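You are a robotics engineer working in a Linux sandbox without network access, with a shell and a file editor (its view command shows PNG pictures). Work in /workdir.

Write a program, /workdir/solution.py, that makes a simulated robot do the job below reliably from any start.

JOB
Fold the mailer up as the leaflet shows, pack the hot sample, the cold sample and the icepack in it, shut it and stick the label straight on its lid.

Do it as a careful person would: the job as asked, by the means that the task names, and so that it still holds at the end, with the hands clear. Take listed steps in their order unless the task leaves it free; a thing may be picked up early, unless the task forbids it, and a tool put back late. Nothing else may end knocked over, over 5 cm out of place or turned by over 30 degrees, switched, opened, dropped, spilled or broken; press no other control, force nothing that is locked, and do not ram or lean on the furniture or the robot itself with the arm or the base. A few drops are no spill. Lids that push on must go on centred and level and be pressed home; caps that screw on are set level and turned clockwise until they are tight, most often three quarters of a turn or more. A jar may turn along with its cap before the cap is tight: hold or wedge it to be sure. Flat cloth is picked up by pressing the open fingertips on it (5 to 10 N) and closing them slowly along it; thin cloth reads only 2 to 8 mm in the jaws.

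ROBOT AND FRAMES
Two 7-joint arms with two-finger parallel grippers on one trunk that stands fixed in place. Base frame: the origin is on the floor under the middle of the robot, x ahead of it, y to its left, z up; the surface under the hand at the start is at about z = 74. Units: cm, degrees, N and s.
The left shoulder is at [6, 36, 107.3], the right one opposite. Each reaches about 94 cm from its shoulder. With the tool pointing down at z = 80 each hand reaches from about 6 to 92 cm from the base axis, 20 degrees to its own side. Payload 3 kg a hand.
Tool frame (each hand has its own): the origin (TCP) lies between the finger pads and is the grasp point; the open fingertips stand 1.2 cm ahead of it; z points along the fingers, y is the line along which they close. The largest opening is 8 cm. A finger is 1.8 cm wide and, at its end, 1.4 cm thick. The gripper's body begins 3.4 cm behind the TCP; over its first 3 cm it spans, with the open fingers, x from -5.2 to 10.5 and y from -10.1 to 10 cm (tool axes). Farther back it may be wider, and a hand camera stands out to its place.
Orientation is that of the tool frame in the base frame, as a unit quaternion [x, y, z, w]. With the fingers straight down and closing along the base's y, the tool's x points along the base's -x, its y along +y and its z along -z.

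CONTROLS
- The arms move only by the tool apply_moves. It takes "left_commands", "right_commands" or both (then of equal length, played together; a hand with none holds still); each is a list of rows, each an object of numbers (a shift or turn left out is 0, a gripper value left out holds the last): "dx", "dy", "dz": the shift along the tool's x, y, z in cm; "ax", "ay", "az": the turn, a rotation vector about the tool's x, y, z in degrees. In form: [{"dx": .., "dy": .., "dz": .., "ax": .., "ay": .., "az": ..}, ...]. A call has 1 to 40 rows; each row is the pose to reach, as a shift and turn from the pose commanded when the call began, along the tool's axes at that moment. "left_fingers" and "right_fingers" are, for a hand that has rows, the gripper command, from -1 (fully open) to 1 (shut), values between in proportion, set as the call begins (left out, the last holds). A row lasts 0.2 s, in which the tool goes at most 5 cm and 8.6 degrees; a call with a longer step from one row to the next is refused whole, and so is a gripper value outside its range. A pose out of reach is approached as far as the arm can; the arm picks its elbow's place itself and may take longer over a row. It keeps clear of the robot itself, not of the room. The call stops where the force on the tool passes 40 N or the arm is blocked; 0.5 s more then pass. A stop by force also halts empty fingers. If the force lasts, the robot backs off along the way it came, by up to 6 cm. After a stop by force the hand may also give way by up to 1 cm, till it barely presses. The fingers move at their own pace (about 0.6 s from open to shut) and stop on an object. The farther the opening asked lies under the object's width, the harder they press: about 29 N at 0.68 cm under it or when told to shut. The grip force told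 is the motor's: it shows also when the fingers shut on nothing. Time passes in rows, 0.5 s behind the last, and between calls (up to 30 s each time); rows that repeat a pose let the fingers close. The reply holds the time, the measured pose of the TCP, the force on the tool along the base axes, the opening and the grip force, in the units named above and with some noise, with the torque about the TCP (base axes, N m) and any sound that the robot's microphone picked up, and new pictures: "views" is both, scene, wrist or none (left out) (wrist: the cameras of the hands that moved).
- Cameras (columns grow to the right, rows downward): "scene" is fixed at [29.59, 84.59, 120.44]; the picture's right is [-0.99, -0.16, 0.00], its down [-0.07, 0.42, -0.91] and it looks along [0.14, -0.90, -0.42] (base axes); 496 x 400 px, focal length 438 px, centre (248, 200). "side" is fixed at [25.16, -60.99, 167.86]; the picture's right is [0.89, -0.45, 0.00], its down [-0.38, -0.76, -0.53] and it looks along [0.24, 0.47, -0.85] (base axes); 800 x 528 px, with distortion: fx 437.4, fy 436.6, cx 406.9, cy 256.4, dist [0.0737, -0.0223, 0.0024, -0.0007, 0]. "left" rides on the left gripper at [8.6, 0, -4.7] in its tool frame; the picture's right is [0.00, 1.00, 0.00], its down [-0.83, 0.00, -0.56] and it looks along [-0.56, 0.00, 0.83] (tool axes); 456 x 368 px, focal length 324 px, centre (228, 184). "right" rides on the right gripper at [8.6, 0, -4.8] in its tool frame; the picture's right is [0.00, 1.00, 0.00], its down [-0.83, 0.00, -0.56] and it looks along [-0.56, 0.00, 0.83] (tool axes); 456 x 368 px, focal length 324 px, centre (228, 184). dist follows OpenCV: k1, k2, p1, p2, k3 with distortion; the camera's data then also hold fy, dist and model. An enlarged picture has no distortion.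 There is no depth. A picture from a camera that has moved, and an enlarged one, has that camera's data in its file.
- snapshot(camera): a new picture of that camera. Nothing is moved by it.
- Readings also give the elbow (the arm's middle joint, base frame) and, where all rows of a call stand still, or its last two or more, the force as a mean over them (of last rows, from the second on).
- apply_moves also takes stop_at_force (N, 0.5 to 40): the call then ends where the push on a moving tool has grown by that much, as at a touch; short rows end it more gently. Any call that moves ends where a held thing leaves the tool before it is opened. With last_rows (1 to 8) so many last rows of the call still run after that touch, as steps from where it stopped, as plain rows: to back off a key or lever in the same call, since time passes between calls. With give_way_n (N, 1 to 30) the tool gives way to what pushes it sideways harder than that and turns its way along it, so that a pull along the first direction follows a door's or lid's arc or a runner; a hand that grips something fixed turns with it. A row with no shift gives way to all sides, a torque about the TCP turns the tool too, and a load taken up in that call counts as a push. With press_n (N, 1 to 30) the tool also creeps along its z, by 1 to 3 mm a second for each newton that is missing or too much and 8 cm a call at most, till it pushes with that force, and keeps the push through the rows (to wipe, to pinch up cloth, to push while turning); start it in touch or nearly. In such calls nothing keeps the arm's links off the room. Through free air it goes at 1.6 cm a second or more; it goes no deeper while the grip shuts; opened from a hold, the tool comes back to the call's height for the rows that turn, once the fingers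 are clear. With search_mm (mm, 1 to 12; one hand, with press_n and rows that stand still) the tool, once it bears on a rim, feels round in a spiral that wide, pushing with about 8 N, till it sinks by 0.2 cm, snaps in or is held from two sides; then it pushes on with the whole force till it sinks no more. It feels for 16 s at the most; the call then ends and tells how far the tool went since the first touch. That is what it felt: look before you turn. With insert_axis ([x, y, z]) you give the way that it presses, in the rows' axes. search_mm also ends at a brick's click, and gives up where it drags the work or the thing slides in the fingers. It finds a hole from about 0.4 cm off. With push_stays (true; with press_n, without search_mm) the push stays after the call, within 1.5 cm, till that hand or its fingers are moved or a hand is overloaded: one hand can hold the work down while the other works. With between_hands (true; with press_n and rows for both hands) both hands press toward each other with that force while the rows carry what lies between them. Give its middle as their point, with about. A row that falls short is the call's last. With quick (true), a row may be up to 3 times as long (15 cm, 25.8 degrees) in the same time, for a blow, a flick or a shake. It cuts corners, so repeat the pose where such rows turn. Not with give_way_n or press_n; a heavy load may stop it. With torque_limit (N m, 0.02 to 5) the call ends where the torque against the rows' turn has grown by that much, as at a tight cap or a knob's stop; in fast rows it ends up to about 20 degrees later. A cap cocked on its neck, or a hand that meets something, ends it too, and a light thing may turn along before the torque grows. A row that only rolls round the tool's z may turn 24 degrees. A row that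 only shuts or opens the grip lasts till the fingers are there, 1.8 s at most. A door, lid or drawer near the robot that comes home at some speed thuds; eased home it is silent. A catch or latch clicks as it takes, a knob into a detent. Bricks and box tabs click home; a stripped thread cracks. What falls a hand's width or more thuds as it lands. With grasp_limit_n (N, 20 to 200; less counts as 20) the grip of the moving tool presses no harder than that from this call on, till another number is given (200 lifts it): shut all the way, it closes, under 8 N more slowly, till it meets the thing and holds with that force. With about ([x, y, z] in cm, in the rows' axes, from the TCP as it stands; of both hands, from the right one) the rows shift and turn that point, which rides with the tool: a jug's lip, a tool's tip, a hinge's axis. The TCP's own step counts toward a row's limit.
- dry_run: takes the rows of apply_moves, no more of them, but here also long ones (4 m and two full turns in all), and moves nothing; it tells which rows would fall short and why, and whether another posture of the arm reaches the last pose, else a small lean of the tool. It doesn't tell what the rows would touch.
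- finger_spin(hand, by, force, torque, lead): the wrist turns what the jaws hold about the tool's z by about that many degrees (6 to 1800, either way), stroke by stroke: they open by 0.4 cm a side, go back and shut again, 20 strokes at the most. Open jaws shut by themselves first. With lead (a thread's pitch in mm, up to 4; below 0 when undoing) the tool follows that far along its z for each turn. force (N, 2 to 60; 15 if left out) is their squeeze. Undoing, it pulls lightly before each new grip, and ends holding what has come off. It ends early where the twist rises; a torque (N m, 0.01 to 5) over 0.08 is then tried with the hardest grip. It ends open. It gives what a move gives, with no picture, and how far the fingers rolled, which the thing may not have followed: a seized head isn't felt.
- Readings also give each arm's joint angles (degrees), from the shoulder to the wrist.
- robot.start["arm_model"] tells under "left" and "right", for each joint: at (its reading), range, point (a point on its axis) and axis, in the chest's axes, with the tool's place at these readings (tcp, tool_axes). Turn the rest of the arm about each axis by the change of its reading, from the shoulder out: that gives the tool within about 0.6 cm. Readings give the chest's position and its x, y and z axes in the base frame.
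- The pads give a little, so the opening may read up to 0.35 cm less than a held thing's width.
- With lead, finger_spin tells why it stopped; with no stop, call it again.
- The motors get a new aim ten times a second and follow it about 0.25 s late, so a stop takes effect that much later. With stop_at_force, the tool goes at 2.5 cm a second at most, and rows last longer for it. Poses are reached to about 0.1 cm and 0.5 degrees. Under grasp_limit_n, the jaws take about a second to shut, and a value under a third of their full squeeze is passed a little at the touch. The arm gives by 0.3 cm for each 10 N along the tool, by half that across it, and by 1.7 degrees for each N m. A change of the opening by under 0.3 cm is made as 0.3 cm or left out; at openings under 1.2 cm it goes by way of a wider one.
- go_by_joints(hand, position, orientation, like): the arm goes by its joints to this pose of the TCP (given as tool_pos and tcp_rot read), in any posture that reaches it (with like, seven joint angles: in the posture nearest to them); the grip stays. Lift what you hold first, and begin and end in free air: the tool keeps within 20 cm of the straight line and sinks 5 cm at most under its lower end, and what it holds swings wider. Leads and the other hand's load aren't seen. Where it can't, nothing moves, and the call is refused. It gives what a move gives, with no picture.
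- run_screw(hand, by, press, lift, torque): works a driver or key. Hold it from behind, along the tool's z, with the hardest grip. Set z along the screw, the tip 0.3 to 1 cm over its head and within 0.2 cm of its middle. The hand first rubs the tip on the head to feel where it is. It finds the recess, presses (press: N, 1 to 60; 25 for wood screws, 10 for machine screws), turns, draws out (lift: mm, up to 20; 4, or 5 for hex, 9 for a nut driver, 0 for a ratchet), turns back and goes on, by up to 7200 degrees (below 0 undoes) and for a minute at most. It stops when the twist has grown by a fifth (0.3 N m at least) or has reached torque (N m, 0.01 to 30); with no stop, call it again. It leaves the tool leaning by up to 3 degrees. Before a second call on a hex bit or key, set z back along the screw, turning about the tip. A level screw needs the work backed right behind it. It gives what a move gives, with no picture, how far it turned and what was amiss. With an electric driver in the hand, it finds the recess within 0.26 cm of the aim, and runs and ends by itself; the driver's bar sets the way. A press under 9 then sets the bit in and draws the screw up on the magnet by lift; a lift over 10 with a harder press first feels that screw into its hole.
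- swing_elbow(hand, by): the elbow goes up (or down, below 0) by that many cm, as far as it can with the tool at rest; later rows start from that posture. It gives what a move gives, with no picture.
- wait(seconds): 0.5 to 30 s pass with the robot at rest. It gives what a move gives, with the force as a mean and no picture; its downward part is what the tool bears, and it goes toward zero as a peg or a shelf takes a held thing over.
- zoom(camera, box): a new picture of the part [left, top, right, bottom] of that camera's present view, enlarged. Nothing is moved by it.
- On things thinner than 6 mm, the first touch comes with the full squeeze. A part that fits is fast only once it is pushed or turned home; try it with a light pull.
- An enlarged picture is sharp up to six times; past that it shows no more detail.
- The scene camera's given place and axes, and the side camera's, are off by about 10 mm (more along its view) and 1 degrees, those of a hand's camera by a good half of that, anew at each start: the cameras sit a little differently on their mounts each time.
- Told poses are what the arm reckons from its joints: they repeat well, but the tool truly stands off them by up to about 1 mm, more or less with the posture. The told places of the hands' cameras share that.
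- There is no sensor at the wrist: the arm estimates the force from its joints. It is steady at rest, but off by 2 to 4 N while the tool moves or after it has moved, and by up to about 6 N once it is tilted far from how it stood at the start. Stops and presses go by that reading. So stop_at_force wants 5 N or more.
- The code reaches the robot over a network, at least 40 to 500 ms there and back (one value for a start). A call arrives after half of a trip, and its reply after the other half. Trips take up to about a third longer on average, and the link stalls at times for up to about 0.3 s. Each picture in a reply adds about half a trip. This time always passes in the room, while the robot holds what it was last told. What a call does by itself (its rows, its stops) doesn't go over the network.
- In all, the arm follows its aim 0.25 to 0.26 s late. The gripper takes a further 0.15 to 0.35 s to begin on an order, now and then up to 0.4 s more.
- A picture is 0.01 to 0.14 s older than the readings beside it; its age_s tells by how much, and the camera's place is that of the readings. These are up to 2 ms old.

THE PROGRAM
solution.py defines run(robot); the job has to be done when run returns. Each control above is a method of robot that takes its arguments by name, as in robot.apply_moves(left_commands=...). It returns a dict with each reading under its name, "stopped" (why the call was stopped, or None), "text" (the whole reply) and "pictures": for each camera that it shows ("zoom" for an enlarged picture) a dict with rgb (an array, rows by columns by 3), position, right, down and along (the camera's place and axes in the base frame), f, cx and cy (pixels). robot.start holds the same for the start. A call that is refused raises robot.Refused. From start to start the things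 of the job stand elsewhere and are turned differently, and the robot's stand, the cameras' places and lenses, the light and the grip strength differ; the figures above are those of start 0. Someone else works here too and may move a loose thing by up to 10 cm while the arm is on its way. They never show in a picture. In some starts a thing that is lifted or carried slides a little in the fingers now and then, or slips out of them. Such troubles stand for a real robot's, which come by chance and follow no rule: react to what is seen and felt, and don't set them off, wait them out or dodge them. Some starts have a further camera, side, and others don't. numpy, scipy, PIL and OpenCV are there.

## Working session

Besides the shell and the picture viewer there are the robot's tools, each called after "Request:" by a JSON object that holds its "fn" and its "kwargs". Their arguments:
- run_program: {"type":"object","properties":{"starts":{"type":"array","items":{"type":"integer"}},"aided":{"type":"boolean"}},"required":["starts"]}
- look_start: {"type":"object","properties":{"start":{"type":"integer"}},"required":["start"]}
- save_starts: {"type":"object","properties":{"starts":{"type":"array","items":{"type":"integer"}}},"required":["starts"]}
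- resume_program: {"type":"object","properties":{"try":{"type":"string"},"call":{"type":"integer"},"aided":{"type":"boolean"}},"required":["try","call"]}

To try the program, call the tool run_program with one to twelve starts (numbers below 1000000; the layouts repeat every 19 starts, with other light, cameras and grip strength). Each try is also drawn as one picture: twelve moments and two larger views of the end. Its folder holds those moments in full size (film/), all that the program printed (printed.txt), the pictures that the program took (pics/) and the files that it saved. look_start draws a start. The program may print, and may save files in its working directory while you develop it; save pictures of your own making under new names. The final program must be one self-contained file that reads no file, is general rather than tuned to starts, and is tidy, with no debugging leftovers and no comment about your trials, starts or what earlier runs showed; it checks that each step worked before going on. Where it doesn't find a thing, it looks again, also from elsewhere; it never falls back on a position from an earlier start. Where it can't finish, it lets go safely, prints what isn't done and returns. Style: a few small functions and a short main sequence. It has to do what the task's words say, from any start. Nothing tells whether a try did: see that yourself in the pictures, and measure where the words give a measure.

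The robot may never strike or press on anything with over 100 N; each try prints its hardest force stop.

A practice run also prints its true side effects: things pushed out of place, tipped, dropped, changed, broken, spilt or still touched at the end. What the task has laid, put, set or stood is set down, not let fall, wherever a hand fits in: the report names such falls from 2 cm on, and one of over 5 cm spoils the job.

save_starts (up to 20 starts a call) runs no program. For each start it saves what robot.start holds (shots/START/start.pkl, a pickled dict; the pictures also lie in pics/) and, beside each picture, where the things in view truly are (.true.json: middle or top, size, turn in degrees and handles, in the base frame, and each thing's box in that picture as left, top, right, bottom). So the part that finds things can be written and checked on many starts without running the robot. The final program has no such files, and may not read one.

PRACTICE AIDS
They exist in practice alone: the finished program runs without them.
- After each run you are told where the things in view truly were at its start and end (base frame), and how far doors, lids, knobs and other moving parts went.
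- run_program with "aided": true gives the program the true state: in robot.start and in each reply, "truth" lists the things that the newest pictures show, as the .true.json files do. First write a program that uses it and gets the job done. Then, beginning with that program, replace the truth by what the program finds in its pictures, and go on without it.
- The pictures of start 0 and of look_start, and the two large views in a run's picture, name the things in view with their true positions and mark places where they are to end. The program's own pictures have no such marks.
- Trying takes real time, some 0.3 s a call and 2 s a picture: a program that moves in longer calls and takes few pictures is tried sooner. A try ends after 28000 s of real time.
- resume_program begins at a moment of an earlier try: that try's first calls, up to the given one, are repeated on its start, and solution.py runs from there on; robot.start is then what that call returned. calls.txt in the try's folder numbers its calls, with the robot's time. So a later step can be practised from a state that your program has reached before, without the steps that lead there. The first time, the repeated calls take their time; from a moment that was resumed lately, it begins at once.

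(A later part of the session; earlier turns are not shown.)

```bash
cd /workdir; ls; ls dev dev/src; wc -l dev/src/*.py; cat dev/mk2.sh; ls runs | tail -20
```

```text
__pycache__
dev
dump.py
pics
runs
shots
solution.py
start0
dev:
__pycache__
arms.py
e18.py
e19.py
e24.py
e25.py
e26.py
e27.py
e30.py
e31.py
e32.py
e33.py
e34.py
e35.py
e36.py
e37.py
e38.py
e39.py
e40.py
e41.py
e42.py
e43.py
e44.py
e45.py
e46.py
e47.py
e48.py
e49.py
e50.py
e51.py
e52.py
e53.py
e54.py
e55.py
e56.py
e57.py
e58.py
e59.py
e60.py
e61.py
e62.py
e63.py
e64.py
e65.py
e66.py
e67.py
e68.py
e69.py
e70.py
e71.py
e72.py
e73.py
e74.py
emu.py
harness.py
kin.py
layouts.py
lg.py
lib0.py
lib1.py
mk.sh
mk2.sh
mock.py
mockall.sh
mont.py
ortho.py
pics.py
post.py
routeplot.py
sol.py
src
src_095
src_096
src_097
src_100
steps.py
t1.py
t2.py
vis.py
x1.py
x2.py

dev/src:
p1.py
p2.py
p3.py
p4.py
  248 dev/src/p1.py
  175 dev/src/p2.py
   74 dev/src/p3.py
  732 dev/src/p4.py
 1229 total
#!/bin/bash
# mk2.sh [h] [extra...]: build solution.py, with the harness if the first argument is h
cd /workdir; cat dev/src/p1.py dev/src/p2.py dev/src/p3.py dev/src/p4.py > dev/sol.py
if [ "$1" = h ]; then shift; cat dev/sol.py dev/harness.py "$@" > solution.py; else cp dev/sol.py solution.py; fi
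python3 -m py_compile solution.py
100_start10
100_start11
100_start13
100_start14
100_start15
100_start17
100_start18
100_start3
100_start4
100_start5
100_start8
101_start10
102_start10
103_start8
104_start8
105_start8
106_start11
107_start11
108_start11
109_start11
```

```bash
cd /workdir; cp -r dev/src dev/src_109; cat dev/src/p4.py
```

```text
# -------------------------------------------------------------------------------------------------- finding the things

BOX_EDGE = along(rectangle(-5.78, 6.04, -10.44, 10.44))
BOX_FRONT = tuple(part[BOX_EDGE[0][:, 0] < 4] for part in BOX_EDGE)


def slanted_views(arms, blank):
    arms.both(lambda side: [viewing(side, blank.at(6, 0, 0) + 5 * side * Y, 44, 85, 32)], OPEN)
    return arms.look(LEFT, RIGHT)


def survey(job):
    """Find the flat blank, true up the hand cameras on its outline and map the table."""
    arms, x = job.arms, (47, 54, 42, 50)[job.attempt]
    arms.mount = {side: np.zeros(6) for side in HAND}
    arms.both(lambda side: [viewing(side, (x, 20 * side, TABLE), 56, 0, 10)], OPEN)
    views = arms.look(LEFT, RIGHT)
    blank, quality = find(views, MAILER, lying(x, 0), 35)
    if quality < 0.6:
        raise Missed("the flat mailer was not found")
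    views += slanted_views(arms, blank)
    job.box, seen = fit_edge(views, blank, along(BLANK), CARD, (20, 10, 4, 3), list(arms.mount.values()))
    if seen < 0.4:
        raise Missed("the mailer's outline does not fit the pictures")
    job.room = Room(views, job.box)


def locate_blank(job):
    views = slanted_views(job.arms, job.box)
    job.box, seen = fit_edge(views, find(views, MAILER, job.box, 20)[0], along(BLANK), CARD, (10, 4, 3))
    if seen < 0.4:
        raise Missed("the flat mailer was not found")


def confirm_blank(job):
    """With the hands about to touch it, see that the blank still lies where it was."""
    points, normals = along(BLANK)
    wrong = 0
    for view in job.arms.look(LEFT, RIGHT):
        for colour, offset in ((card, 0.7), (wood, -0.7)):
            spots = job.box.spread(points + offset * normals) + CREASE * UP
            sight = view.camera().origin - spots
            wrong += (votes([view], colour, spots[sight[:, 2] > 0.35 * np.linalg.norm(sight, axis=1)]) > 0).sum()
    if wrong > 12:
        raise Missed("the mailer has been moved")


def watching(box, side, yaw=85):
    """A pose from which a hand keeps the upright box in sight and is out of the other's way."""
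    return viewing(side, box.at(0, 0, 3), 45, yaw, 46)


def locate_box(job, *sides):
    """Update the upright box's place from the watching hands' pictures."""
    for yaw in (75, 100, 85):
        box, seen = fit_edge(job.arms.look(*sides), job.box, BOX_FRONT, LID_TOP, (60, 60, 20, 6, 3))
        if seen > 0.4:
            job.box = box
            return
        job.arms.move({side: [watching(job.box, side, yaw)] for side in sides})
    raise Trouble("the box was not seen")


def search(arms, side, thing, spots, least):
    """Look for a thing from above one spot after another."""
    for x, y in spots:
        arms.go(side, viewing(side, (x, y, thing.top), 36, 0, 5), grip=OPEN)
        place, quality = find(arms.look(side), thing, lying(x, y), 24)
        if quality > least:
            return place
    raise Trouble(f"the {thing.name} was not found")


# ------------------------------------------------------------------------------------------------ front and back wall

def shove(job, goal):
    """Slide the blank with a shut gripper standing in each notch between back ear and wing."""
    arms, box = job.arms, job.box
    route, yaw = job.room.route((box.x, box.y, box.heading), (goal.x + 1.5, goal.y, 0))

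    def peg(place, side, height=0.08):
        return touching(place.at(NOTCH[0], NOTCH[1] * side, height), goal.tool(side, yaw[side]))

    arms.both(lambda side: [peg(box, side, 14)], SHUT)
    arms.both(lambda side: [peg(box, side, 1.0)])
    confirm_blank(job)
    with suppress(Trouble):
        arms.both(lambda side: [peg(box, side, 0.4), peg(box, side, 0.2), peg(box, side)], step=0.15)
        arms.both(lambda side: [peg(place, side) for place in route + [goal.shifted(-0.6), goal]], step=0.33)
    arms.both(lambda side: [arms.aim[side].moved(14 * UP)])
    job.box = goal


def square_up(job):
    """Bring the blank square to the table's edge, with the front wall jutting out over it."""
    goal = job.room.station(SHOVING_PLAN, [job.room.edge + 9.2], 32)
    if job.attempt:
        job.arms.regroup(LEFT, Frame(job.box.at(0, 20, 25), job.box.tool(LEFT, 85)), CAMERA_OUT)
        locate_blank(job)
    for _ in range(TRIES):
        shift, turn = goal.way_to(job.box)
        if -2 < shift[0] < 1.3 and abs(shift[1]) < 2 and abs(turn[2]) < 4:
            return
        shove(job, goal)
        locate_blank(job)
    raise Trouble("the blank would not slide into place")


def on_tuck(box, height, u=26.5, v=-7):
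    return touching(box.at(u, v, height), box.tool(RIGHT, 90, 23), (FINGER_X, 0, TIP))


def pinch_front_wall(job):
    """The right hand holds the tuck flap down; the left lifts the front wall by its edge and pinches it."""
    arms, box = job.arms, job.box

    def under_edge(u, height, lean):
        return touching(box.at(u, 7, height), box.tool(LEFT, 90, 0, lean), (0, -OPEN / 2, -0.4))

    arms.move({RIGHT: [on_tuck(box, 12), on_tuck(box, 0.9)],
               LEFT: [Frame(box.at(-8, 7, 12), box.tool(LEFT, 90)), under_edge(-13.3, 3, 17)]}, {RIGHT: SHUT, LEFT: OPEN})
    confirm_blank(job)
    arms.go(RIGHT, on_tuck(box, -0.2), on_tuck(box, -0.2), step=0.2)
    arms.go(LEFT, under_edge(-12.7, 0, 17), step=1)
    arms.go(LEFT, under_edge(-12.1, 0, 17), under_edge(-11.9, 0.6, 22), under_edge(-11.7, 1.6, 31),
            under_edge(-11.4, 3.4, 44), step=0.3, turn=3)
    arms.pinch(LEFT, failure=Missed)


def on_front_wall(box, crease, floor, fold):
    """The left hand's pinch, with the floor raised by an angle about its back crease, and the front wall folded."""
    u, w = np.array(crease) + 2 * FRONT * ray(180 - floor) + 3.65 * ray(180 - floor - fold)
    return Frame(box.at(u, 7, w), box.tool(LEFT, 90, 0, 90 - floor - fold))


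def raise_walls(job):
    """Swing the floor over onto the lid to crease the back wall, and set it down with the front wall upright."""
    square_up(job)
    pinch_front_wall(job)
    arms, box = job.arms, job.box

    def swung(angle):
        lift = np.interp(angle, [0, 15, 100, 130], [0, 3, 3, 0])
        crease = (FRONT + WALL + np.interp(angle, [120, 150], [0, -2.5]), CREASE) + WALL * ray(180 - lift)
        return on_front_wall(box, crease, angle + lift, np.interp(angle, [0, 30, 60, 100, 140], [36, 30, 20, 8, 0]))

    def lowered(angle):
        return on_front_wall(box, (FRONT, 0.24), angle, np.interp(angle, [0, 30, 80], [90, 50, 14]))

    arms.go(LEFT, *map(swung, range(15, 111, 5)), slip=Trouble)
    arms.go(RIGHT, on_tuck(box, 2), on_tuck(box, 9, v=-12), on_tuck(box, 16, 20, -28))
    arms.go(LEFT, *map(swung, (115, 120, 125, 128, 131, 134, 136, 138, 140, 141, 142, 143, 144, 144)), slip=Trouble)
    arms.go(LEFT, *map(swung, range(139, 79, -5)), *map(lowered, range(80, -1, -5)), slip=Trouble)


# -------------------------------------------------------------------------------------------------------------- ears

EARS_PLAN = {LEFT: np.array([(-6, -23.6), (-6, 23.6), (6, 23.6), (10, 15), (10, -15), (6, -23.6)]),
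             RIGHT: np.array([(-9, -25), (-6, 23.6), (6, 23.6), (10, 15), (20, -24), (11, -30)])}


EAR_FOLD = 84  # With the front wall leaning out, its ears swing clear of the slots in the floor.


def with_front_wall(box, fold):
    """The box's frame carried along with the front wall, which is upright at fold 90."""
    return box.turned(box.v, fold - 90, box.at(-FRONT, 0, CREASE))


def holding(box, side, fold=90.0, press=0.0):
    """The pinch on the front wall by which a hand holds the box, pressing it down by so much."""
    wall = with_front_wall(box, fold)
    return Frame(wall.at(-FRONT, 6.6 * side, 5.0) - press * UP, wall.tool(side, 90, 30))


def make_room(job, side):
    """Move the box in the left hand's first pinch to where one side's ears can be folded, and press it down there."""
    def pinch(box, height):
        return on_front_wall(box, (FRONT, 0.24 + height), 0, EAR_FOLD)

    goal = job.room.station(EARS_PLAN[side], [x for x in (42, 40, 44, 38, 46, 48) if x > job.room.edge + 6.5], 38, job.box)
    job.arms.go(LEFT, pinch(job.box, 0.7), pinch(goal, 0.7), pinch(goal, 0.1), step=1.5, turn=3, slip=Trouble)
    job.arms.go(LEFT, pinch(goal, -0.25), step=0.1)
    job.box = goal


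def take_hold(arms, side, pose):
    arms.go(side, pose.shifted(w=-4.2), grip=2.5)
    arms.go(side, pose.shifted(w=-1.5), step=2)
    arms.go(side, pose, step=0.3)
    arms.pinch(side)


def let_go(arms, side, *way_out):
    arms.go(side, *[arms.aim[side]] * 4, arms.aim[side].shifted(w=-4.2), *way_out, grip=2.5)


def hand_over(arms, box, side, fold):
    """Pinch the front wall with this hand, then let go with the other."""
    take_hold(arms, side, holding(box, side, fold))
    let_go(arms, -side)


def park(arms, box, side):
    pose = arms.aim[side]
    arms.go(side, pose.moved(max(0, TABLE + 11 - pose.origin[2]) * UP), Frame(box.at(3, 25 * side, 18), pose.axes))


def fold_back_ear(arms, box, side):
    """Sweep the ear of the leaning back wall inwards with one finger."""
    up_wall, off_wall = ray(64), ray(154)

    def sweep(angle, gap=0.0):
        (cos, sin), early = ray(angle), np.interp(angle, [25, 80], [1, 0])
        u = FRONT + 4.1 * sin * off_wall[0] + 2.8 * up_wall[0] + gap
        axes = rotation(box.v, 15 * early) @ box.tool(side, max(90 - angle, 0)) @ rotation(Y, -27 * early)
        return touching(box.at(u, side * (9.98 + 4.1 * cos), 2.6 + 0.5 * early), axes, (0, FINGER_Y * side, TIP))

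    start = sweep(0, 2.4)
    arms.regroup(side, Frame(box.at(7, 24 * side, 18), box.tool(side, 90)), CAMERA_OUT)
    arms.go(side, start.shifted(w=-5).moved(3 * side * box.v + 3 * UP), start.shifted(w=-4), grip=3)
    arms.go(side, start, *map(sweep, np.linspace(7.5, 146, 19)), step=1.5)
    arms.go(side, *map(sweep, (135, 120, 105, 90, 80)), sweep(80).moved(6 * UP))


def fold_front_ear(arms, box, side):
    """Sweep the front wall's ear inwards with the shut fingers."""
    def sweep(angle, gap=0.0, up=0.0):
        cos, sin = ray(angle)
        out, off = 3.7 + 1.5 * max(cos, 0), FINGER_X * abs(cos) + 1.7 * abs(sin) + CARD / 2 + gap
        spot = wall.at(-FRONT + out * sin - off * cos, side * (9.98 + out * cos + off * sin), 2.6 + up)
        return touching(spot, box.tool(side))

    wall = with_front_wall(box, EAR_FOLD)
    arms.go(side, sweep(0, 1.5, 6), sweep(0, 1.5), *map(sweep, (0, *range(5, 166, 10))), grip=SHUT)
    arms.go(side, *map(sweep, (140, 120, 100, 80, 60)), sweep(60, up=7))
    park(arms, box, side)


def fold_right_ears(job):
    make_room(job, RIGHT)
    fold_back_ear(job.arms, job.box, RIGHT)
    fold_front_ear(job.arms, job.box, RIGHT)


def fold_left_ears(job):
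    make_room(job, LEFT)
    arms, box = job.arms, job.box
    arms.regroup(RIGHT, Frame(box.at(-2, -20, 18), box.tool(RIGHT, 90)), CAMERA_OUT)
    hand_over(arms, box, RIGHT, EAR_FOLD)
    park(arms, box, LEFT)
    arms.go(RIGHT, holding(box, RIGHT, EAR_FOLD, 0.35), step=0.1)
    fold_back_ear(arms, box, LEFT)
    fold_front_ear(arms, box, LEFT)


# -------------------------------------------------------------------------------------------------------- side walls

ROLLING_PLAN = np.array([(4, -24), (4, 23.6), (10, 23), (15, 19.6), (30, 8), (34, -21), (20, -24)])
PACKING_PLAN = np.array([(-14, -22), (-10, 19), (8, 19), (16, 14), (16, -22)])


def tipped(box, angle=87.0):
    """The box tipped about its floor's back crease, so that it lies on its back wall."""
    return box.turned(box.v, angle, box.at(FRONT, 0, CREASE))


def tipping(upright, on_back, angles):
    return [tipped(upright.towards(on_back, np.interp(angle, [10, 70], [0, 1])), angle) for angle in angles]


def lay_on_back(job):
    """Lay the box on its back wall, so that the side flaps stand free of the table."""
    arms, room = job.arms, job.room
    goal = room.station(ROLLING_PLAN, [x for x in (35, 33, 31.6) if x < room.edge + 9.5], 31, job.box)
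    arms.regroup(LEFT, Frame(job.box.at(-3, 25, 22), job.box.tool(LEFT)), PLAIN)
    boxes = tipping(job.box, goal.shifted(2), np.linspace(5, 87, 17))
    arms.go(RIGHT, *[holding(box, RIGHT, 91, 0.12) for box in boxes], step=2, slip=Trouble)
    arms.go(RIGHT, holding(boxes[-1], RIGHT, 92, 0.2), holding(tipped(goal), RIGHT, 92, 0.2), step=0.5, slip=Trouble)
    job.box = goal


def leaning(box, side, out, back):
    return rotation(box.u, -side * out) @ box.tool(side, 0, 0, back)


def against_flap(box, side, outer, top, inner, along_wall, u, back, out=0.0, gap=0.0):
    """One of the open fingers against the inner wall, with the side flap's three creases bent by these angles."""
    normal, axes = ray(outer + top + inner - 90), leaning(box, side, out, back)
    v, w = (6.32 * ray(outer) + 0.69 * ray(outer + top) + along_wall * ray(outer + top + inner)
            + (CARD / 2 + gap) * normal + (FLANK, CREASE))
    facing = np.clip(4 * (side * normal[0] * box.v + normal[1] * box.w) @ axes, -1, 1)
    spot = -FINGER_X * facing[0], -side * (3.8 + FINGER_Y / 2) - FINGER_Y / 2 * facing[1], TIP
    return touching(box.at(u, side * v, w), axes, spot)


def astride_wall(box, side, shift, height, width, back, out):
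    """The fingers astride the side wall, the outer one's pad on the wall's outside."""
    corner = FINGER_X * abs(ray(back)[1])
    spot = box.at(-0.5, side * (FLANK + shift + corner * abs(ray(out)[1])), height + corner * ray(out)[0] * (width > 2))
    return touching(spot, leaning(box, side, out, back), (0, side * width / 2, TIP))


def swing_flap_over(arms, box, side):
    """Fold the outer wall up against the ears and bend the inner wall over its top."""
    def bend(share):
        return against_flap(box, side, 90, 8 + 44 * share, 8, 3 + 1.5 * share, -3.8 + 2.8 * share, 70 - 40 * share, 52 * share)

    hold, box = box, box.shifted(w=0.15)
    start = against_flap(box, side, 0, 0, 0, 3, -3.8, 82, gap=2)
    arms.go(-side, holding(hold, -side, 84, 0.25), step=0.15, turn=2)
    arms.go(side, start.moved(12 * UP + 3 * side * box.v), start.moved(8 * UP), start, grip=7.6)
    arms.go(side, *[against_flap(box, side, a, min(a, 8), min(a, 8), 3, -3.8, 82) for a in range(0, 56, 5)], step=1)
    rising = [against_flap(box, side, a, 8, 8, 3, -3.8, np.interp(a, [55, 90], [82, 70])) for a in range(60, 91, 5)]
    arms.move({side: rising, -side: [holding(hold, -side, 85, 0.45)]}, step=1)
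    arms.go(side, *map(bend, np.linspace(0, 1, 9)[1:]), step=1.2)


def squeeze_flap_in(arms, box, side):
    """Close the fingers on the side wall bit by bit, which rolls the inner wall down into the box."""
    box = box.shifted(w=0.15)
    arms.go(side, astride_wall(box, side, -0.1, 2.9, 7.6, 30, 52), astride_wall(box, side, -0.1, 2.9, 7.6, 26, 40), rows=2)
    for shift, height, width, back, out in ((-0.1, 2.9, 6.6, 22, 33), (-0.1, 2.8, 5.7, 17, 24), (-0.1, 2.7, 4.7, 11, 14),
                                            (0.1, 2.5, 3.7, 5, 6), (0.1, 2.35, 2.8, 0, 4), (0.1, 2.3, 2.0, 0, 4)):
        arms.go(side, astride_wall(box, side, shift, height, width, back, out), grip=width, rows=2)
< truncated lines 326-420 >
...ning(LEFT) - thing.width) > 0.5:
        raise Missed(f"the fingers did not get hold of the {thing.name}")
    beside = touching(box.at(-3, max(27, v - 6), 9.5), box.tool(LEFT))
    arms.go(LEFT, grasp(5), beside, slip=Missed)


def put_in(job, wanted):
    """Lower what the left hand holds into the freest lane near the wanted one, leaning to clear the walls."""
    arms, box = job.arms, job.box
    overlap, _, lane = min((sum(abs(v - lane) < 2.5 for v in job.filled), abs(lane - wanted), lane)
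                           for lane in np.linspace(-4.8, 4.8, 49))

    def over(u, v, height):
        return touching(box.at(u, v, height), box.tool(LEFT, 0, -2 * lane, 6))

    arms.go(LEFT, over(-1.5, 15, 9.5), over(0, lane, 9.5), over(0, lane, 4), slip=Missed)
    arms.go(LEFT, over(0, lane, 3.3 if overlap else 2.0 + 0.11 * abs(lane)), step=0.5)
    arms.go(LEFT, *[arms.aim[LEFT]] * 4, over(0, lane, 8.5), over(-1.5, 15, 8.5), over(-2, 26, 12),
            grip=arms.opening(LEFT) + 0.7)


def newly_filled(job):
    """Look into the box from above, note which lanes across it are filled, and tell whether they are more now."""
    box, before, lanes = job.box, len(job.filled), np.arange(-8.5, 8.6, 0.5)
    above = viewing(LEFT, box.at(0, 0, 2), 34)
    job.arms.go(LEFT, above.moved(-10 * box.u), above, grip=OPEN)
    spots = box.origin + grid(np.arange(-4.5, 4.6, 0.5), lanes, 1.9) @ box.axes.T
    job.filled = lanes[(votes(job.arms.look(LEFT), unlike_card, spots) > 0).sum(0) > 4]
    return len(job.filled) > before + 2


def pack(job, thing, lane):
    """Bring a thing into the box, unless it has just slipped into it."""
    job.arms.go(RIGHT, watching(job.box, RIGHT), grip=OPEN)
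    if job.attempt and newly_filled(job):
        if max(job.filled) > 7.7:
            draw_away(job.arms, job.box, 0, 6.7, 4.7)
            newly_filled(job)
        return
    pick_up(job, thing)
    locate_box(job, RIGHT)
    put_in(job, lane)
    if not newly_filled(job):
        raise Missed(f"the {thing.name} is not in the box")


# --------------------------------------------------------------------------------------------------------------- lid

def lidded(box, angle):
    """The box's frame carried along with the lid, which is shut at angle 0 and upright at 90."""
    return box.turned(box.v, angle - 90, box.at(FRONT, 0, WALL + CREASE))


def crease_tuck(job):
    """The left hand holds the box; the right pinches the tuck flap and bends it while it leans the lid back."""
    arms, box = job.arms, job.box

    def flap(lid_angle, bend, out=4.3):
        lid = lidded(box, lid_angle)
        crease = lid.at(FRONT, -7, WALL + CREASE + LID)
        return Frame(crease + out * lid.w, lid.tool(RIGHT, 90, -3)).turned(box.v, -bend, crease)

    arms.go(RIGHT, flap(90, 0, 10).moved(-8 * box.v), flap(90, 0, 10), flap(90, 0), grip=6)
    arms.pinch(RIGHT)
    arms.go(RIGHT, *[flap(min(90 + bend * 0.5625, 135), bend) for bend in [*range(8, 121, 8), 120]])
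    arms.go(RIGHT, *[flap(135 - 10 * share, 120 - 50 * share) for share in np.linspace(0, 1, 7)[1:]])
    arms.go(RIGHT, flap(125, 70), flap(125, 70), flap(120, 65, 10), grip=5)
    arms.go(RIGHT, Frame(box.at(4, -16, 29), box.tool(RIGHT, 90, -10)))
    arms.regroup(RIGHT, watching(box, RIGHT), CAMERA_OUT)
    let_go(arms, LEFT, Frame(box.at(-5, 22, 16), box.tool(LEFT, 30)))


def on_wing(lid, side, bend, out):
    crease = lid.at(FRONT, 9.2 * side, 13.0)
    return Frame(crease + out * side * lid.v, lid.tool(side, -90, 55)).turned(side * lid.w, bend, crease)


def astride_lid(lid, side, out, forward):
    """The fingertips' middle so far outside a wing's crease and so far in front of the lid."""
    return touching(lid.at(FRONT - forward, side * (9.2 + out), 13.9), lid.tool(side, -90, 65), (FINGER_X, 0, TIP))


def behind_wing(lid, side, bend, gap=0.0):
    """With the fingers 3.8 apart, the front one's outer edge against a wing that is bent by this angle."""
    out, forward = 4.2 * ray(bend) + CARD / 2 * ray(bend - 90)
    return astride_lid(lid, side, out + gap, forward - 3.8 / 2 - FINGER_Y)


def squeezing(lid, side, width, depth=3.3):
    return astride_lid(lid, side, -depth, width / 2 - CARD / 2)


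def crease_wing(arms, lid, side):
    """Bend a wing forward by a pinch, then push it on until the fingers can squeeze it onto the lid."""
    arms.regroup(side, on_wing(lid, side, 0, 13), SIDEWAYS)
    arms.go(side, on_wing(lid, side, 0, 4), grip=5, step=3)
    arms.pinch(side)
    arms.go(side, *[on_wing(lid, side, bend, 4) for bend in np.linspace(0, 62, 10)[1:]])
    arms.go(side, *[on_wing(lid, side, 62, 4)] * 2, *[on_wing(lid, side, bend, 8) for bend in np.linspace(62, 10, 8)],
            behind_wing(lid, side, 20, 2.4), grip=3.8)
    arms.go(side, *[behind_wing(lid, side, bend) for bend in range(20, 91, 10)], behind_wing(lid, side, 90, -3), step=1)
    for width, grip in ((2.4, 2.8), (1.8, 2.0), (1.4, 1.2), (0.8, SHUT)):
        arms.go(side, *[squeezing(lid, side, width)] * 3, grip=grip)
    if not 0.45 < arms.opening(side) < 1.0:
        raise Trouble("a wing is not folded onto the lid")


def crease_wings(job):
    """While one hand creases a wing, the other holds the box: first by its front wall, then by the lid."""
    arms = job.arms
    arms.regroup(LEFT, watching(job.box, LEFT), CAMERA_OUT)
    locate_box(job, LEFT, RIGHT)
    take_hold(arms, LEFT, holding(job.box, LEFT, 90, -0.5))
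    crease_wing(arms, lidded(job.box, 110), RIGHT)
    let_go(arms, LEFT, Frame(job.box.at(-5, 24, 16), job.box.tool(LEFT, 90, 30)))
    crease_wing(arms, lidded(job.box, 110), LEFT)


def bring_lid_forward(job):
    """Bend the lid's own crease so far that the lid stays a little forward of upright, and let the wings spring out."""
    arms, box = job.arms, job.box
    angles = [*np.linspace(110, 58, 8)[1:], 58, 58, *np.linspace(58, 83, 4)[1:]]
    arms.both(lambda side: [squeezing(lidded(box, angle), side, 0.8) for angle in angles])
    arms.grip(3.6, LEFT, RIGHT)
    arms.both(lambda side: [squeezing(lidded(box, 83), side, 3.6, depth) for depth in (3.1, 3.1, 2, 1, 0, -1.5, -3)])


def on_lid(angle, distance=7.0):
    return (FRONT, WALL + CREASE) + distance * ray(180 - angle) + CARD / 2 * ray(90 - angle)


def on_flap(angle, bend):
    crease, lever = (FRONT, WALL + CREASE) + LID * ray(180 - angle), np.interp(bend, [95, 120], [3.5, 3])
    return crease + lever * ray(180 - angle + bend) + CARD / 2 * ray(90 - angle + bend)


def span(bend):
    return np.linalg.norm(on_lid(0) - on_flap(0, bend))


def tuck_in(arms, box):
    """With one finger on the lid and one on the tuck flap, bend the flap under, lead it inside and press the lid home."""
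    def finger(side, spot, lean, width, out=0.0):
        axes = box.tool(side, -90, 65, lean)
        return touching(box.at(spot[0], side * (6.6 + out), spot[1]), axes, (-FINGER_X, -side * width / 2, TIP))

    def front(side, angle, bend, up=0.0, out=0.0):
        return finger(side, on_flap(angle, bend) + (0, up), -25, -span(66), out)

    def across(side, angle, bend):
        du, dw = on_lid(angle) - on_flap(angle, bend)
        return finger(side, on_lid(angle), np.degrees(np.arctan2(dw, du)), span(bend))

    arms.both(lambda side: [front(side, 83, 60, 2, 6), front(side, 83, 60, 2)], span(66))
    arms.both(lambda side: [front(side, 78, 60), front(side, 70, 63), front(side, 62, 66), across(side, 55, 66)], step=1)
    for angle, bend in ((54, 80), (53, 95), (52, 108), (51, 120)):
        arms.both(lambda side: [across(side, angle, bend)] * 2, span(bend))
    arms.both(lambda side: [across(side, angle, 120) for angle in (45, 40, 35, 30, 26, 22)])
    arms.both(lambda side: [finger(side, on_lid(19), 16, 5.5)] * 3, 5.5)
    arms.both(lambda side: [finger(side, on_lid(17), 10, 7)] * 3, 7)
    arms.both(lambda side: [finger(side, on_lid(angle), 5, 7) for angle in (12, 8, 4, 2, 0, -2, -2)])
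    arms.both(lambda side: [finger(side, on_lid(20), 5, 7), finger(side, on_lid(40), 0, 7, 10),
                            Frame(box.at(0, 24 * side, 22), box.tool(side, -60, 30))])


def check_shut(job, side):
    """Seen from one side, no card may show over the far side of the lid."""
    clear = [job.box.at(u, -9.2 * side, LID_TOP + 2) for u in range(-5, 5)]
    if (votes(job.arms.look(side), card, np.array(clear)) > 0).sum() > 2:
        raise Trouble("the lid is not down in the box")


def shut_lid(job):
    arms = job.arms
    tuck_in(arms, job.box)
    arms.regroup(RIGHT, Frame(job.box.at(0, -30, 28), job.box.tool(RIGHT)), PLAIN)
    arms.regroup(LEFT, watching(job.box, LEFT), CAMERA_OUT)
    locate_box(job, LEFT)
    check_shut(job, LEFT)


# ------------------------------------------------------------------------------------------------------------- label

def at_label(label, side, u, height, lean, spot):
    """A spot of the right hand at this place, the hand leaning back and its camera on the given side of the label."""
    return touching(label.at(u, 0, height), label.tool(side, 90, 0, lean) @ rotation(Y, 11), spot)


def lower_pad(label, side, u, height, width, lean):
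    """The nearer finger, with the spot of its pad that meets the label's end."""
    return at_label(label, side, u, height, lean, (0, -side * width / 2, TIP - 1.5))


def label_end(label, side, free, angle, width=0.0, lean=42.0):
    """That pad at the label's near end, when so much of the label stands up from where it sticks by this angle."""
    cos, sin = ray(angle)
    return lower_pad(label, side, -5 + free - free * cos, free * sin, width, lean)


def peel_label(job):
    """Lift the label's overhanging end with one finger, pinch it and peel the label off the feeder."""
    arms = job.arms
    label = search(arms, RIGHT, LABEL, [(53, -41), (62, -46), (46, -32)], 0.7)
    label = lying(label.x, label.y, (label.heading + 90) % 180 - 90, LABEL.top)
    # The wrist reaches this lean only with the camera on that side of the label's line on which the shoulder is.
    side = job.camera_side = LEFT if label.local(SHOULDER[RIGHT])[1] > 1 else RIGHT
    above, under = Frame(label.at(-3, 0, 10), label.tool(side, 60, -20, 15)), label_end(label, side, 3.3, -10, 4.4)
    arms.go(RIGHT, above, under.shifted(w=-5).moved(4 * UP), under.shifted(w=-4), grip=4.4)
    seen, quality = find(arms.look(RIGHT), LABEL, label, 2, 10)
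    if quality < 0.5 or label.apart(seen)[0] > 1:
        arms.go(RIGHT, under.shifted(w=-5).moved(4 * UP), above)
        raise Missed("the label has been moved")
    arms.go(RIGHT, under, step=1.5)
    arms.go(RIGHT, *[label_end(label, side, 3.3, angle, 4.4) for angle in (0, 10, 20)], step=0.3)
    for angle, width in ((30, 2.8), (40, 1.3), (48, SHUT)):
        arms.go(RIGHT, label_end(label, side, 3.3, angle, width), grip=width, rows=4)
    arms.go(RIGHT, label_end(label, side, 11, 48), step=0.5)
    arms.go(RIGHT, label_end(label, side, 16, 48), step=1)
    left_behind = [label.at(u, v, 0) for u in range(-2, 3) for v in (-2.6, 2.6)]
    stayed = (votes(arms.look(RIGHT), white, np.array(left_behind)) > 0).sum() > 4
    arms.go(RIGHT, above.moved(6 * label.u + 8 * UP))
    if stayed:
        raise Missed("the label did not come off the feeder")


def label_place(box):
    return box.shifted(0, -2, LID_TOP)


def stick_label(job):
    """Lay the label on from its far end, pin it with the upper finger and open the lower one off its glue."""
    arms, side = job.arms, job.camera_side
    yaws = (0, 100, 200) if side == LEFT else (0, 50)
    arms.go(RIGHT, *[Frame(job.box.at(5, -14, 24), job.box.tool(RIGHT, yaw)) for yaw in yaws])
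    locate_box(job, LEFT)
    label = label_place(job.box)

    def pinning(height, width, lean):
        return at_label(label, side, 0, height + 0.15, lean, (0, side * width / 2, TIP))

    laying = [label_end(label, side, *way, lean=45) for way in ((10, 52), (10, 45), (10, 35), (7.6, 34), (4.5, 37))]
    opening = ((-4.05, 2.7, 2, 40), (-4.15, 2.6, 4.2, 30), (-4.25, 2.3, 4.2, 15), (-4.35, 2.0, 4.2, -3))
    arms.go(RIGHT, Frame(label.at(0, 0, 17), label.tool(RIGHT, 170 + 80 * side, -15, 20)), laying[0].moved(6 * UP),
            laying[0].moved(UP))
    arms.go(RIGHT, *laying, step=0.4)
    arms.go(RIGHT, *[lower_pad(label, side, *way) for way in opening], grip=4.2)
    arms.go(RIGHT, pinning(0.3, 4.2, -5), pinning(-0.35, 4.2, -6), pinning(-0.35, 4.2, -6), step=0.35)
    for width, lean in ((5.5, -5), (6.8, -4), (OPEN, -3)):
        arms.go(RIGHT, pinning(-0.35, width, lean), grip=width, rows=2)
    arms.go(RIGHT, pinning(4, OPEN, -3), pinning(9, OPEN, -3))


def press_label(job):
    """Press the label on along its length, take the hands away and see that it is straight."""
    arms, label = job.arms, label_place(job.box)

    def dab(u, height):
        return touching(label.at(u, 0, height), label.tool(RIGHT, 90))

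    arms.regroup(RIGHT, dab(3.3, 9), CAMERA_OUT)
    for u in (3.3, 0, -3.3):
        arms.go(RIGHT, dab(u, 2.5), dab(u, 0.7), grip=SHUT, rows=2)
        arms.go(RIGHT, dab(u, -0.25), dab(u, -0.25), dab(u, 0.7), step=0.25)
    arms.go(RIGHT, dab(-3.3, 10), watching(job.box, RIGHT), grip=OPEN)
    locate_box(job, LEFT, RIGHT)
    seen, quality = find(arms.look(LEFT, RIGHT), LABEL, label_place(job.box), 5, 30, TABLE + LID_TOP)
    if quality < 0.7 or label_place(job.box).apart(seen)[1] > 5:
        raise Trouble("the label does not lie straight on the lid")
    check_shut(job, LEFT)


# --------------------------------------------------------------------------------------------------------------- job

STEPS = [
    ("find the mailer", survey),
    ("fold up the front and back walls", raise_walls),
    ("fold in the right ears", fold_right_ears),
    ("fold in the left ears", fold_left_ears),
    ("roll in the left side", roll_left_side),
    ("roll in the right side", roll_right_side),
    ("stand the box up", stand_up),
    ("crease the tuck flap", crease_tuck),
    ("pack the hot sample", lambda job: pack(job, HOT, -4.8)),
    ("pack the cold sample", lambda job: pack(job, COLD, 0.2)),
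    ("pack the icepack", lambda job: pack(job, ICEPACK, 4.8)),
    ("crease the wings", crease_wings),
    ("bend the lid forward", bring_lid_forward),
    ("shut the lid", shut_lid),
    ("peel off the label", peel_label),
    ("stick the label on", stick_label),
    ("press the label on", press_label),
]


def do(job, step):
    """Carry out a step, beginning it again after a miss."""
    for job.attempt in range(TRIES):
        try:
            return step(job)
        except Missed:
            if job.attempt == TRIES - 1:
                raise
            job.arms.withdraw()


def run(robot):
    job = Job(robot)
    for done, (name, step) in enumerate(STEPS):
        try:
            do(job, step)
        except (Trouble, robot.Refused) as trouble:
            print(f"Could not {name}: {trouble}. Not done: {', '.join(name for name, _ in STEPS[done:])}.")
            return job.arms.withdraw()
```

```bash
cd /workdir; sed -n 322,424p dev/src/p4.py; cat dev/harness.py; cat /tmp/f.sh /tmp/g.sh /tmp/ed.py
```

```text
    arms.go(side, astride_wall(box, side, -0.1, 2.9, 7.6, 30, 52), astride_wall(box, side, -0.1, 2.9, 7.6, 26, 40), rows=2)
    for shift, height, width, back, out in ((-0.1, 2.9, 6.6, 22, 33), (-0.1, 2.8, 5.7, 17, 24), (-0.1, 2.7, 4.7, 11, 14),
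                                            (0.1, 2.5, 3.7, 5, 6), (0.1, 2.35, 2.8, 0, 4), (0.1, 2.3, 2.0, 0, 4)):
        arms.go(side, astride_wall(box, side, shift, height, width, back, out), grip=width, rows=2)


def lock_flap(arms, box, side):
    """Work the inner wall flat against the outer one, and rock it until its two tabs click into the floor."""
    def wall(back, out):
        return astride_wall(box, side, 0.14 + 0.012 * min(out, 0), 2.6, 1.0, back, out)

    clicks = arms.clicks
    arms.move({side: [astride_wall(box, side, 0.14, 2.5, 1.3, 0, 4)], -side: [holding(box, -side, 86, 0.6)]},
              {side: SHUT}, rows=5)
    for _ in range(TRIES):
        for _ in range(3):
            arms.go(side, wall(6, 4), wall(-2, 4), wall(0, 4), rows=2)
            if arms.opening(side) < 1.0:
                break
        for out in (-5, -10, -14):
            arms.go(side, wall(0, out), rows=3)
        if arms.clicks >= clicks + 2:
            arms.go(side, astride_wall(box, side, 0.14, 2.5, 1.0, 0, -8), grip=3, rows=3)
            return arms.go(side, astride_wall(box, side, 0.14, 8.2, 1.0, 22, 0), rows=3)
    raise Trouble("the side wall's tabs did not click home")


def roll_side(arms, box, side):
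    swing_flap_over(arms, box, side)
    squeeze_flap_in(arms, box, side)
    lock_flap(arms, box, side)


def roll_left_side(job):
    lay_on_back(job)
    roll_side(job.arms, tipped(job.box), LEFT)


def roll_right_side(job):
    arms, box = job.arms, tipped(job.box)
    arms.go(LEFT, holding(box, LEFT, 88).shifted(w=-6).moved(3 * box.v), grip=2.5)
    arms.go(RIGHT, holding(box, RIGHT, 89, 0.25))
    hand_over(arms, box, LEFT, 88)
    arms.go(RIGHT, arms.aim[RIGHT].moved(8 * UP - 6 * box.v))
    arms.regroup(RIGHT, Frame(job.box.at(8, -25, 24), job.box.tool(RIGHT)), PLAIN)
    roll_side(arms, box, RIGHT)


def stand_up(job):
    """Set the box back on its floor, and take a fresh hold of it that is free of strain."""
    arms, goal = job.arms, job.room.station(PACKING_PLAN, [46], 42)
    arms.go(RIGHT, arms.aim[RIGHT].moved(10 * UP - 8 * job.box.v))
    arms.regroup(RIGHT, Frame(goal.at(2, -25, 28), goal.tool(RIGHT, 90)), CAMERA_OUT)
    boxes = tipping(goal, job.box, np.linspace(87, 0, 18))
    arms.go(LEFT, *[holding(box, LEFT, 90, -0.5) for box in boxes], step=2, slip=Trouble)
    arms.grip(1.5, LEFT)
    arms.pinch(LEFT)
    job.box = goal


# ----------------------------------------------------------------------------------------------------------- packing

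def draw_away(arms, box, u, v, goal):
    """With a fingertip on its top, draw a thing inside or outside the box away from the left wall."""
    start = touching(box.at(u, v, 4.2), box.tool(LEFT, 0, 20 * np.sign(goal - v), 6))
    arms.go(LEFT, start.moved(20 * UP - 4 * box.u), start.moved(6 * UP), start, grip=SHUT)
    arms.send(arms.rows({LEFT: [start] * 14 + [start.moved((goal - v) * box.v)]}, 0.5, 8.3, 1), {}, press_n=6)
    arms.withdraw()


def pick_up(job, thing):
    """Find a thing, take it in the left hand and bring it beside the box."""
    arms, box = job.arms, job.box
    item = search(arms, LEFT, thing, [(50, 33), (62, 42), (42, 42), (48, 14)], 0.5)
    u, v, _ = box.local(item.origin)
    if abs(u) < 9 and v < 11:
        raise Trouble(f"the {thing.name} lies where the hand cannot get at it")
    if abs(u) < 9 and v < 19:
        draw_away(arms, box, u, v, 21)
        raise Missed(f"the {thing.name} lies too close to the box")

    def grasp(height):
        """The hand leans so as to keep clear of the robot's own shoulder and of the box."""
        axes, away = lying(0, 0).tool(LEFT, (20 - item.heading) % 180 - 20), (item.origin - SHOULDER[LEFT]) * (1, 1, 0)
        near_robot = max(0, 2.6 * (29.5 + 0.35 * height - np.linalg.norm(away))) * away / np.linalg.norm(away)
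        near_box = 8 * (v < 21.5) * box.v
        spot = np.array([item.x, item.y, TABLE + height + (0.9 if job.attempt else 1.25)])
        return touching(spot, axes @ rotation(X, axes[:, 1] @ (near_robot + near_box)))

    arms.go(LEFT, grasp(8), grip=6.2)
    item, quality = find(arms.look(LEFT), thing, item, 3, 20)
    if quality < 0.5:
        raise Missed(f"the {thing.name} has been moved")
    arms.go(LEFT, grasp(3))
    if arms.feel(LEFT, grasp(0.4)):
        raise Missed(f"the fingers did not get down beside the {thing.name}")
    arms.go(LEFT, grasp(0), step=0.2)
    arms.grip(SHUT, LEFT)
    if abs(arms.opening(LEFT) - thing.width) > 0.5:
        raise Missed(f"the fingers did not get hold of the {thing.name}")
    beside = touching(box.at(-3, max(27, v - 6), 9.5), box.tool(LEFT))
    arms.go(LEFT, grasp(5), beside, slip=Missed)



# ======================= development harness =======================
import pickle, glob, sys, os, traceback
np.set_printoptions(precision=2, suppress=True, linewidth=200)
LOG = []; TRUTH = {}; SAVED = []
SH = {'front wall': 'F', 'back wall': 'B', 'lid': 'lid', 'tuck flap': 'tuck'}
def short(n):
    n = n[7:]
    if n in SH: return SH[n]
    w = n.split()
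    return w[0][0].upper() + {'front ear': 'fe', 'back ear': 'be', 'outer wall': 'ow', 'wall top': 'wt', 'inner wall': 'iw', 'lid wing': 'wing'}[' '.join(w[1:])]
def say(*a):
    with open('log.txt', 'a') as f: print(*a, file=f)
def caller():
    f = sys._getframe(2); names = []
    while f:
        n = f.f_code.co_name
        if n not in ('send', 'move', 'go', 'both', 'grip', 'do', 'run', 'wrapped', 'call', 'step', '<lambda>', '<listcomp>', 'look') and f.f_globals is globals(): names.append(f'{n}:{f.f_lineno}')
        f = f.f_back
    return ' '.join(names[:2])
def folds(things, hide=()):
    return ' '.join(f"{short(n)}={t['now']:.0f}" for n, t in sorted(things.items()) if 'now' in t and n.startswith('mailer ') and abs(t['now']) > 1.5 and short(n) not in hide)
def boxerr(job):
    t = TRUTH.get('mailer')
    if not t or job.box is None: return ''
    b = tipped(job.box) if t['tilt'] > 45 else job.box
    return f"box{(np.array(t['centre']) - b.origin).round(1)} {(t['yaw'] + 90 - job.box.heading + 180) % 360 - 180:.1f} tilt{t['tilt']}"
class Spy:
    def __init__(s, robot):
        s.robot, s.n, s.job = robot, 0, None; s.start, s.Refused = robot.start, robot.Refused
    def __getattr__(s, name):
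        def call(**k):
            who = caller()
            if name == 'apply_moves' and who.split(':')[0] in WATCH: k['views'] = 'wrist'
            try: r = getattr(s.robot, name)(**k); s.n += 1
            except s.Refused as e: say('REFUSED', who, e); raise
            T = {t['name']: t for t in r.get('truth') or []}; TRUTH.update(T)
            if name != 'snapshot':
                odd = [l[:260] for l in r['text'].split('\n') if l and not l.startswith(('time_s', 'left_', 'right_', 'chest', 'stops so', 'left joints', 'right joints', 'head pan', 'hardest press')) and 'png' not in l and 'hardest press' not in l and 'head pan' not in l]
                hands = [h for h in HAND.values() if h + '_commands' in k or k.get('hand') == h]
                say(f"  {s.n} t={r['time_s']} {who}", *[f"{h[0].upper()}{'*' * (h in hands)} F{np.round(r[h + '_wrist_force']).astype(int).tolist()} o{r[h + '_opening']}/{r[h + '_gripper_force']:.0f}" + (f" q{np.round(r[h + '_joint angles']).astype(int).tolist()} e{r[h + '_elbow'][1]:.0f}" if h in hands else '') for h in HAND.values()], folds(T), boxerr(s.job) if 'mailer' in T else '', (f"LAB{np.round(T['label']['centre'], 1).tolist()}/{T['label']['yaw']}/{T['label']['tilt']}" if 'label' in T and '_label' in who else ''), '!!' + str(odd) if odd else '')
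            return r
        return call
WATCH = ('pinch', 'lock_flap', 'swing_flap_over', 'fold_back_ear', 'fold_front_ear', 'tuck_in', 'crease_tuck', 'bring_lid_forward', 'peel_label', 'stick_label')
def spy_on(name, report):
    f = globals()[name]
    def wrapped(*a, **k):
        r = f(*a, **k); report(r, *a, **k); return r
    globals()[name] = wrapped
def off(f, t, add=0, per=360):
    return f"err{np.array([f.x - t['centre'][0], f.y - t['centre'][1], (f.heading - t['yaw'] - add + per / 2) % per - per / 2]).round(2)}" if t else ''
spy_on('fit_edge', lambda r, *a, **k: say('   fit', np.array([r[0].x, r[0].y, r[0].heading]), round(r[1], 2), off(r[0], TRUTH.get('mailer'), 90)))
spy_on('find', lambda r, v, th, *a, **k: say('   find', th.name, np.array([r[0].x, r[0].y, r[0].heading]), round(float(r[1]), 2), off(r[0], TRUTH.get(th.name), 90 * (th in (MAILER, LABEL)), 180)))
spy_on('newly_filled', lambda r, job: say('   filled', r, list(map(float, job.filled))))
def pack_state(job, k, t):
    a = job.arms
    return dict(k=k, t=t, pos={s: a.pose(s).origin for s in HAND}, aim={s: (f.origin, f.axes) for s, f in a.aim.items()}, mount=a.mount, gain=a.gain, cs=job.camera_side, box=(job.box.origin, job.box.axes), edge=job.room.edge, filled=job.filled)
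def overview(job):
    T = {}
    for c in ('scene', 'side'):
        if c in CAMS: T.update({t['name']: t for t in job.arms.robot.snapshot(camera=c).get('truth') or []})
    return T
def run(robot):
    global CAMS
    spy = Spy(robot); job = spy.job = Job(spy); first = 0; CAMS = ['scene']
    try: robot.snapshot(camera='side'); CAMS.append('side'); spy.n += 1
    except robot.Refused: pass
    if robot.start['time_s'] > 0:
        for f in sorted(glob.glob('/workdir/runs/*/steps.pkl')):
            free, states = pickle.load(open(f, 'rb'))
            for S in states:
                if abs(S['t'] - robot.start['time_s']) < 3 and all(np.linalg.norm(S['pos'][s] - job.arms.pose(s).origin) < 0.1 for s in HAND):
                    first, src = S['k'], f; job.box = Frame(*S['box']); job.arms.aim = {s: Frame(*v) for s, v in S['aim'].items()}; job.arms.mount = S['mount']; job.arms.gain = S['gain']; job.camera_side = S['cs']; job.filled = S.get('filled', [])
                    job.room = Room.__new__(Room); job.room.free, job.room.edge = free, S['edge']
        say('resumed', first, src)
    for k, (name, step) in list(enumerate(STEPS))[first:LAST]:
        def wrapped(job):
            try: return step(job)
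            except Missed as e: say('MISSED', name, e); print('missed', name, e); raise
        failed = None
        try: do(job, wrapped)
        except Exception as e:
            failed = e; say('FAILED', name, repr(e), '' if isinstance(e, Trouble) else traceback.format_exc()); print('FAILED', name, repr(e)[:150])
        n = spy.n
        if job.room and not failed:
            SAVED.append(pack_state(job, k + 1, job.arms.reading['time_s'])); pickle.dump((np.float32(job.room.free), SAVED), open('steps.pkl', 'wb'))
        T = overview(job)
        say(f"STEP {k} {name} call={n} t={job.arms.reading['time_s']}", boxerr(job) if 'mailer' in T else '', folds(T),
            *[f"{n[:3]}{job.box.local(np.array(T[n]['centre'])).round(1)}/{T[n]['yaw'] - job.box.heading:.0f}/{T[n]['tilt']}" for n in ('hot sample', 'cold sample', 'icepack', 'label') if n in T and job.box and np.linalg.norm(job.box.local(np.array(T[n]['centre']))) < 15],
            (job.room.edge, round(job.box.x, 1), round(job.box.y, 1)) if job.room else '')
        if failed: return job.arms.withdraw()
LAST = 99
f() { sed -n "/STEP $3 /,/STEP $4 /p" runs/$1_start$2/log.txt | cut -c1-420 | sed -E 's/ q\[[^]]*\] e-?[0-9]+//g; s/ t=[0-9.]+//; s/np.float64//g; s/\(the readings are.*//; s/ (B=(89|9[01])|F=(89|90)|[LR][bf]e=(89|90)|[LR]iw=9[0-9]|[LR]ow=90|[LR]wt=8[0-9])//g; s/^ *([0-9]+) ([a-z_]+:[0-9]+) [a-z_]+:[0-9]+/\1 \2/'; }
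g() { cut -c1-460 | sed -E 's/ q\[[^]]*\] e-?[0-9]+//g; s/ t=[0-9.]+//; s/np.float64//g; s/\(the readings are.*//; s/; the commanded pose.*//; s/ (B=(89|9[01])|F=(89|90)|[LR][bf]e=(89|90)|[LR]iw=(88|89|9[0-9])|[LR]ow=90|[LR]wt=(8[0-9]|9[0-2])|tilt0)//g; s/^ *([0-9]+) ([a-z_]+:[0-9]+) [a-z_]+:[0-9]+/\1 \2/' | cut -c1-${1:-220}; }
def sub(path, a, b):
    s = open(path).read(); assert s.count(a) == 1, (a, s.count(a)); open(path, 'w').write(s.replace(a, b))
p1, p2, p3, p4 = (f'/workdir/dev/src/p{i}.py' for i in (1, 2, 3, 4))
```

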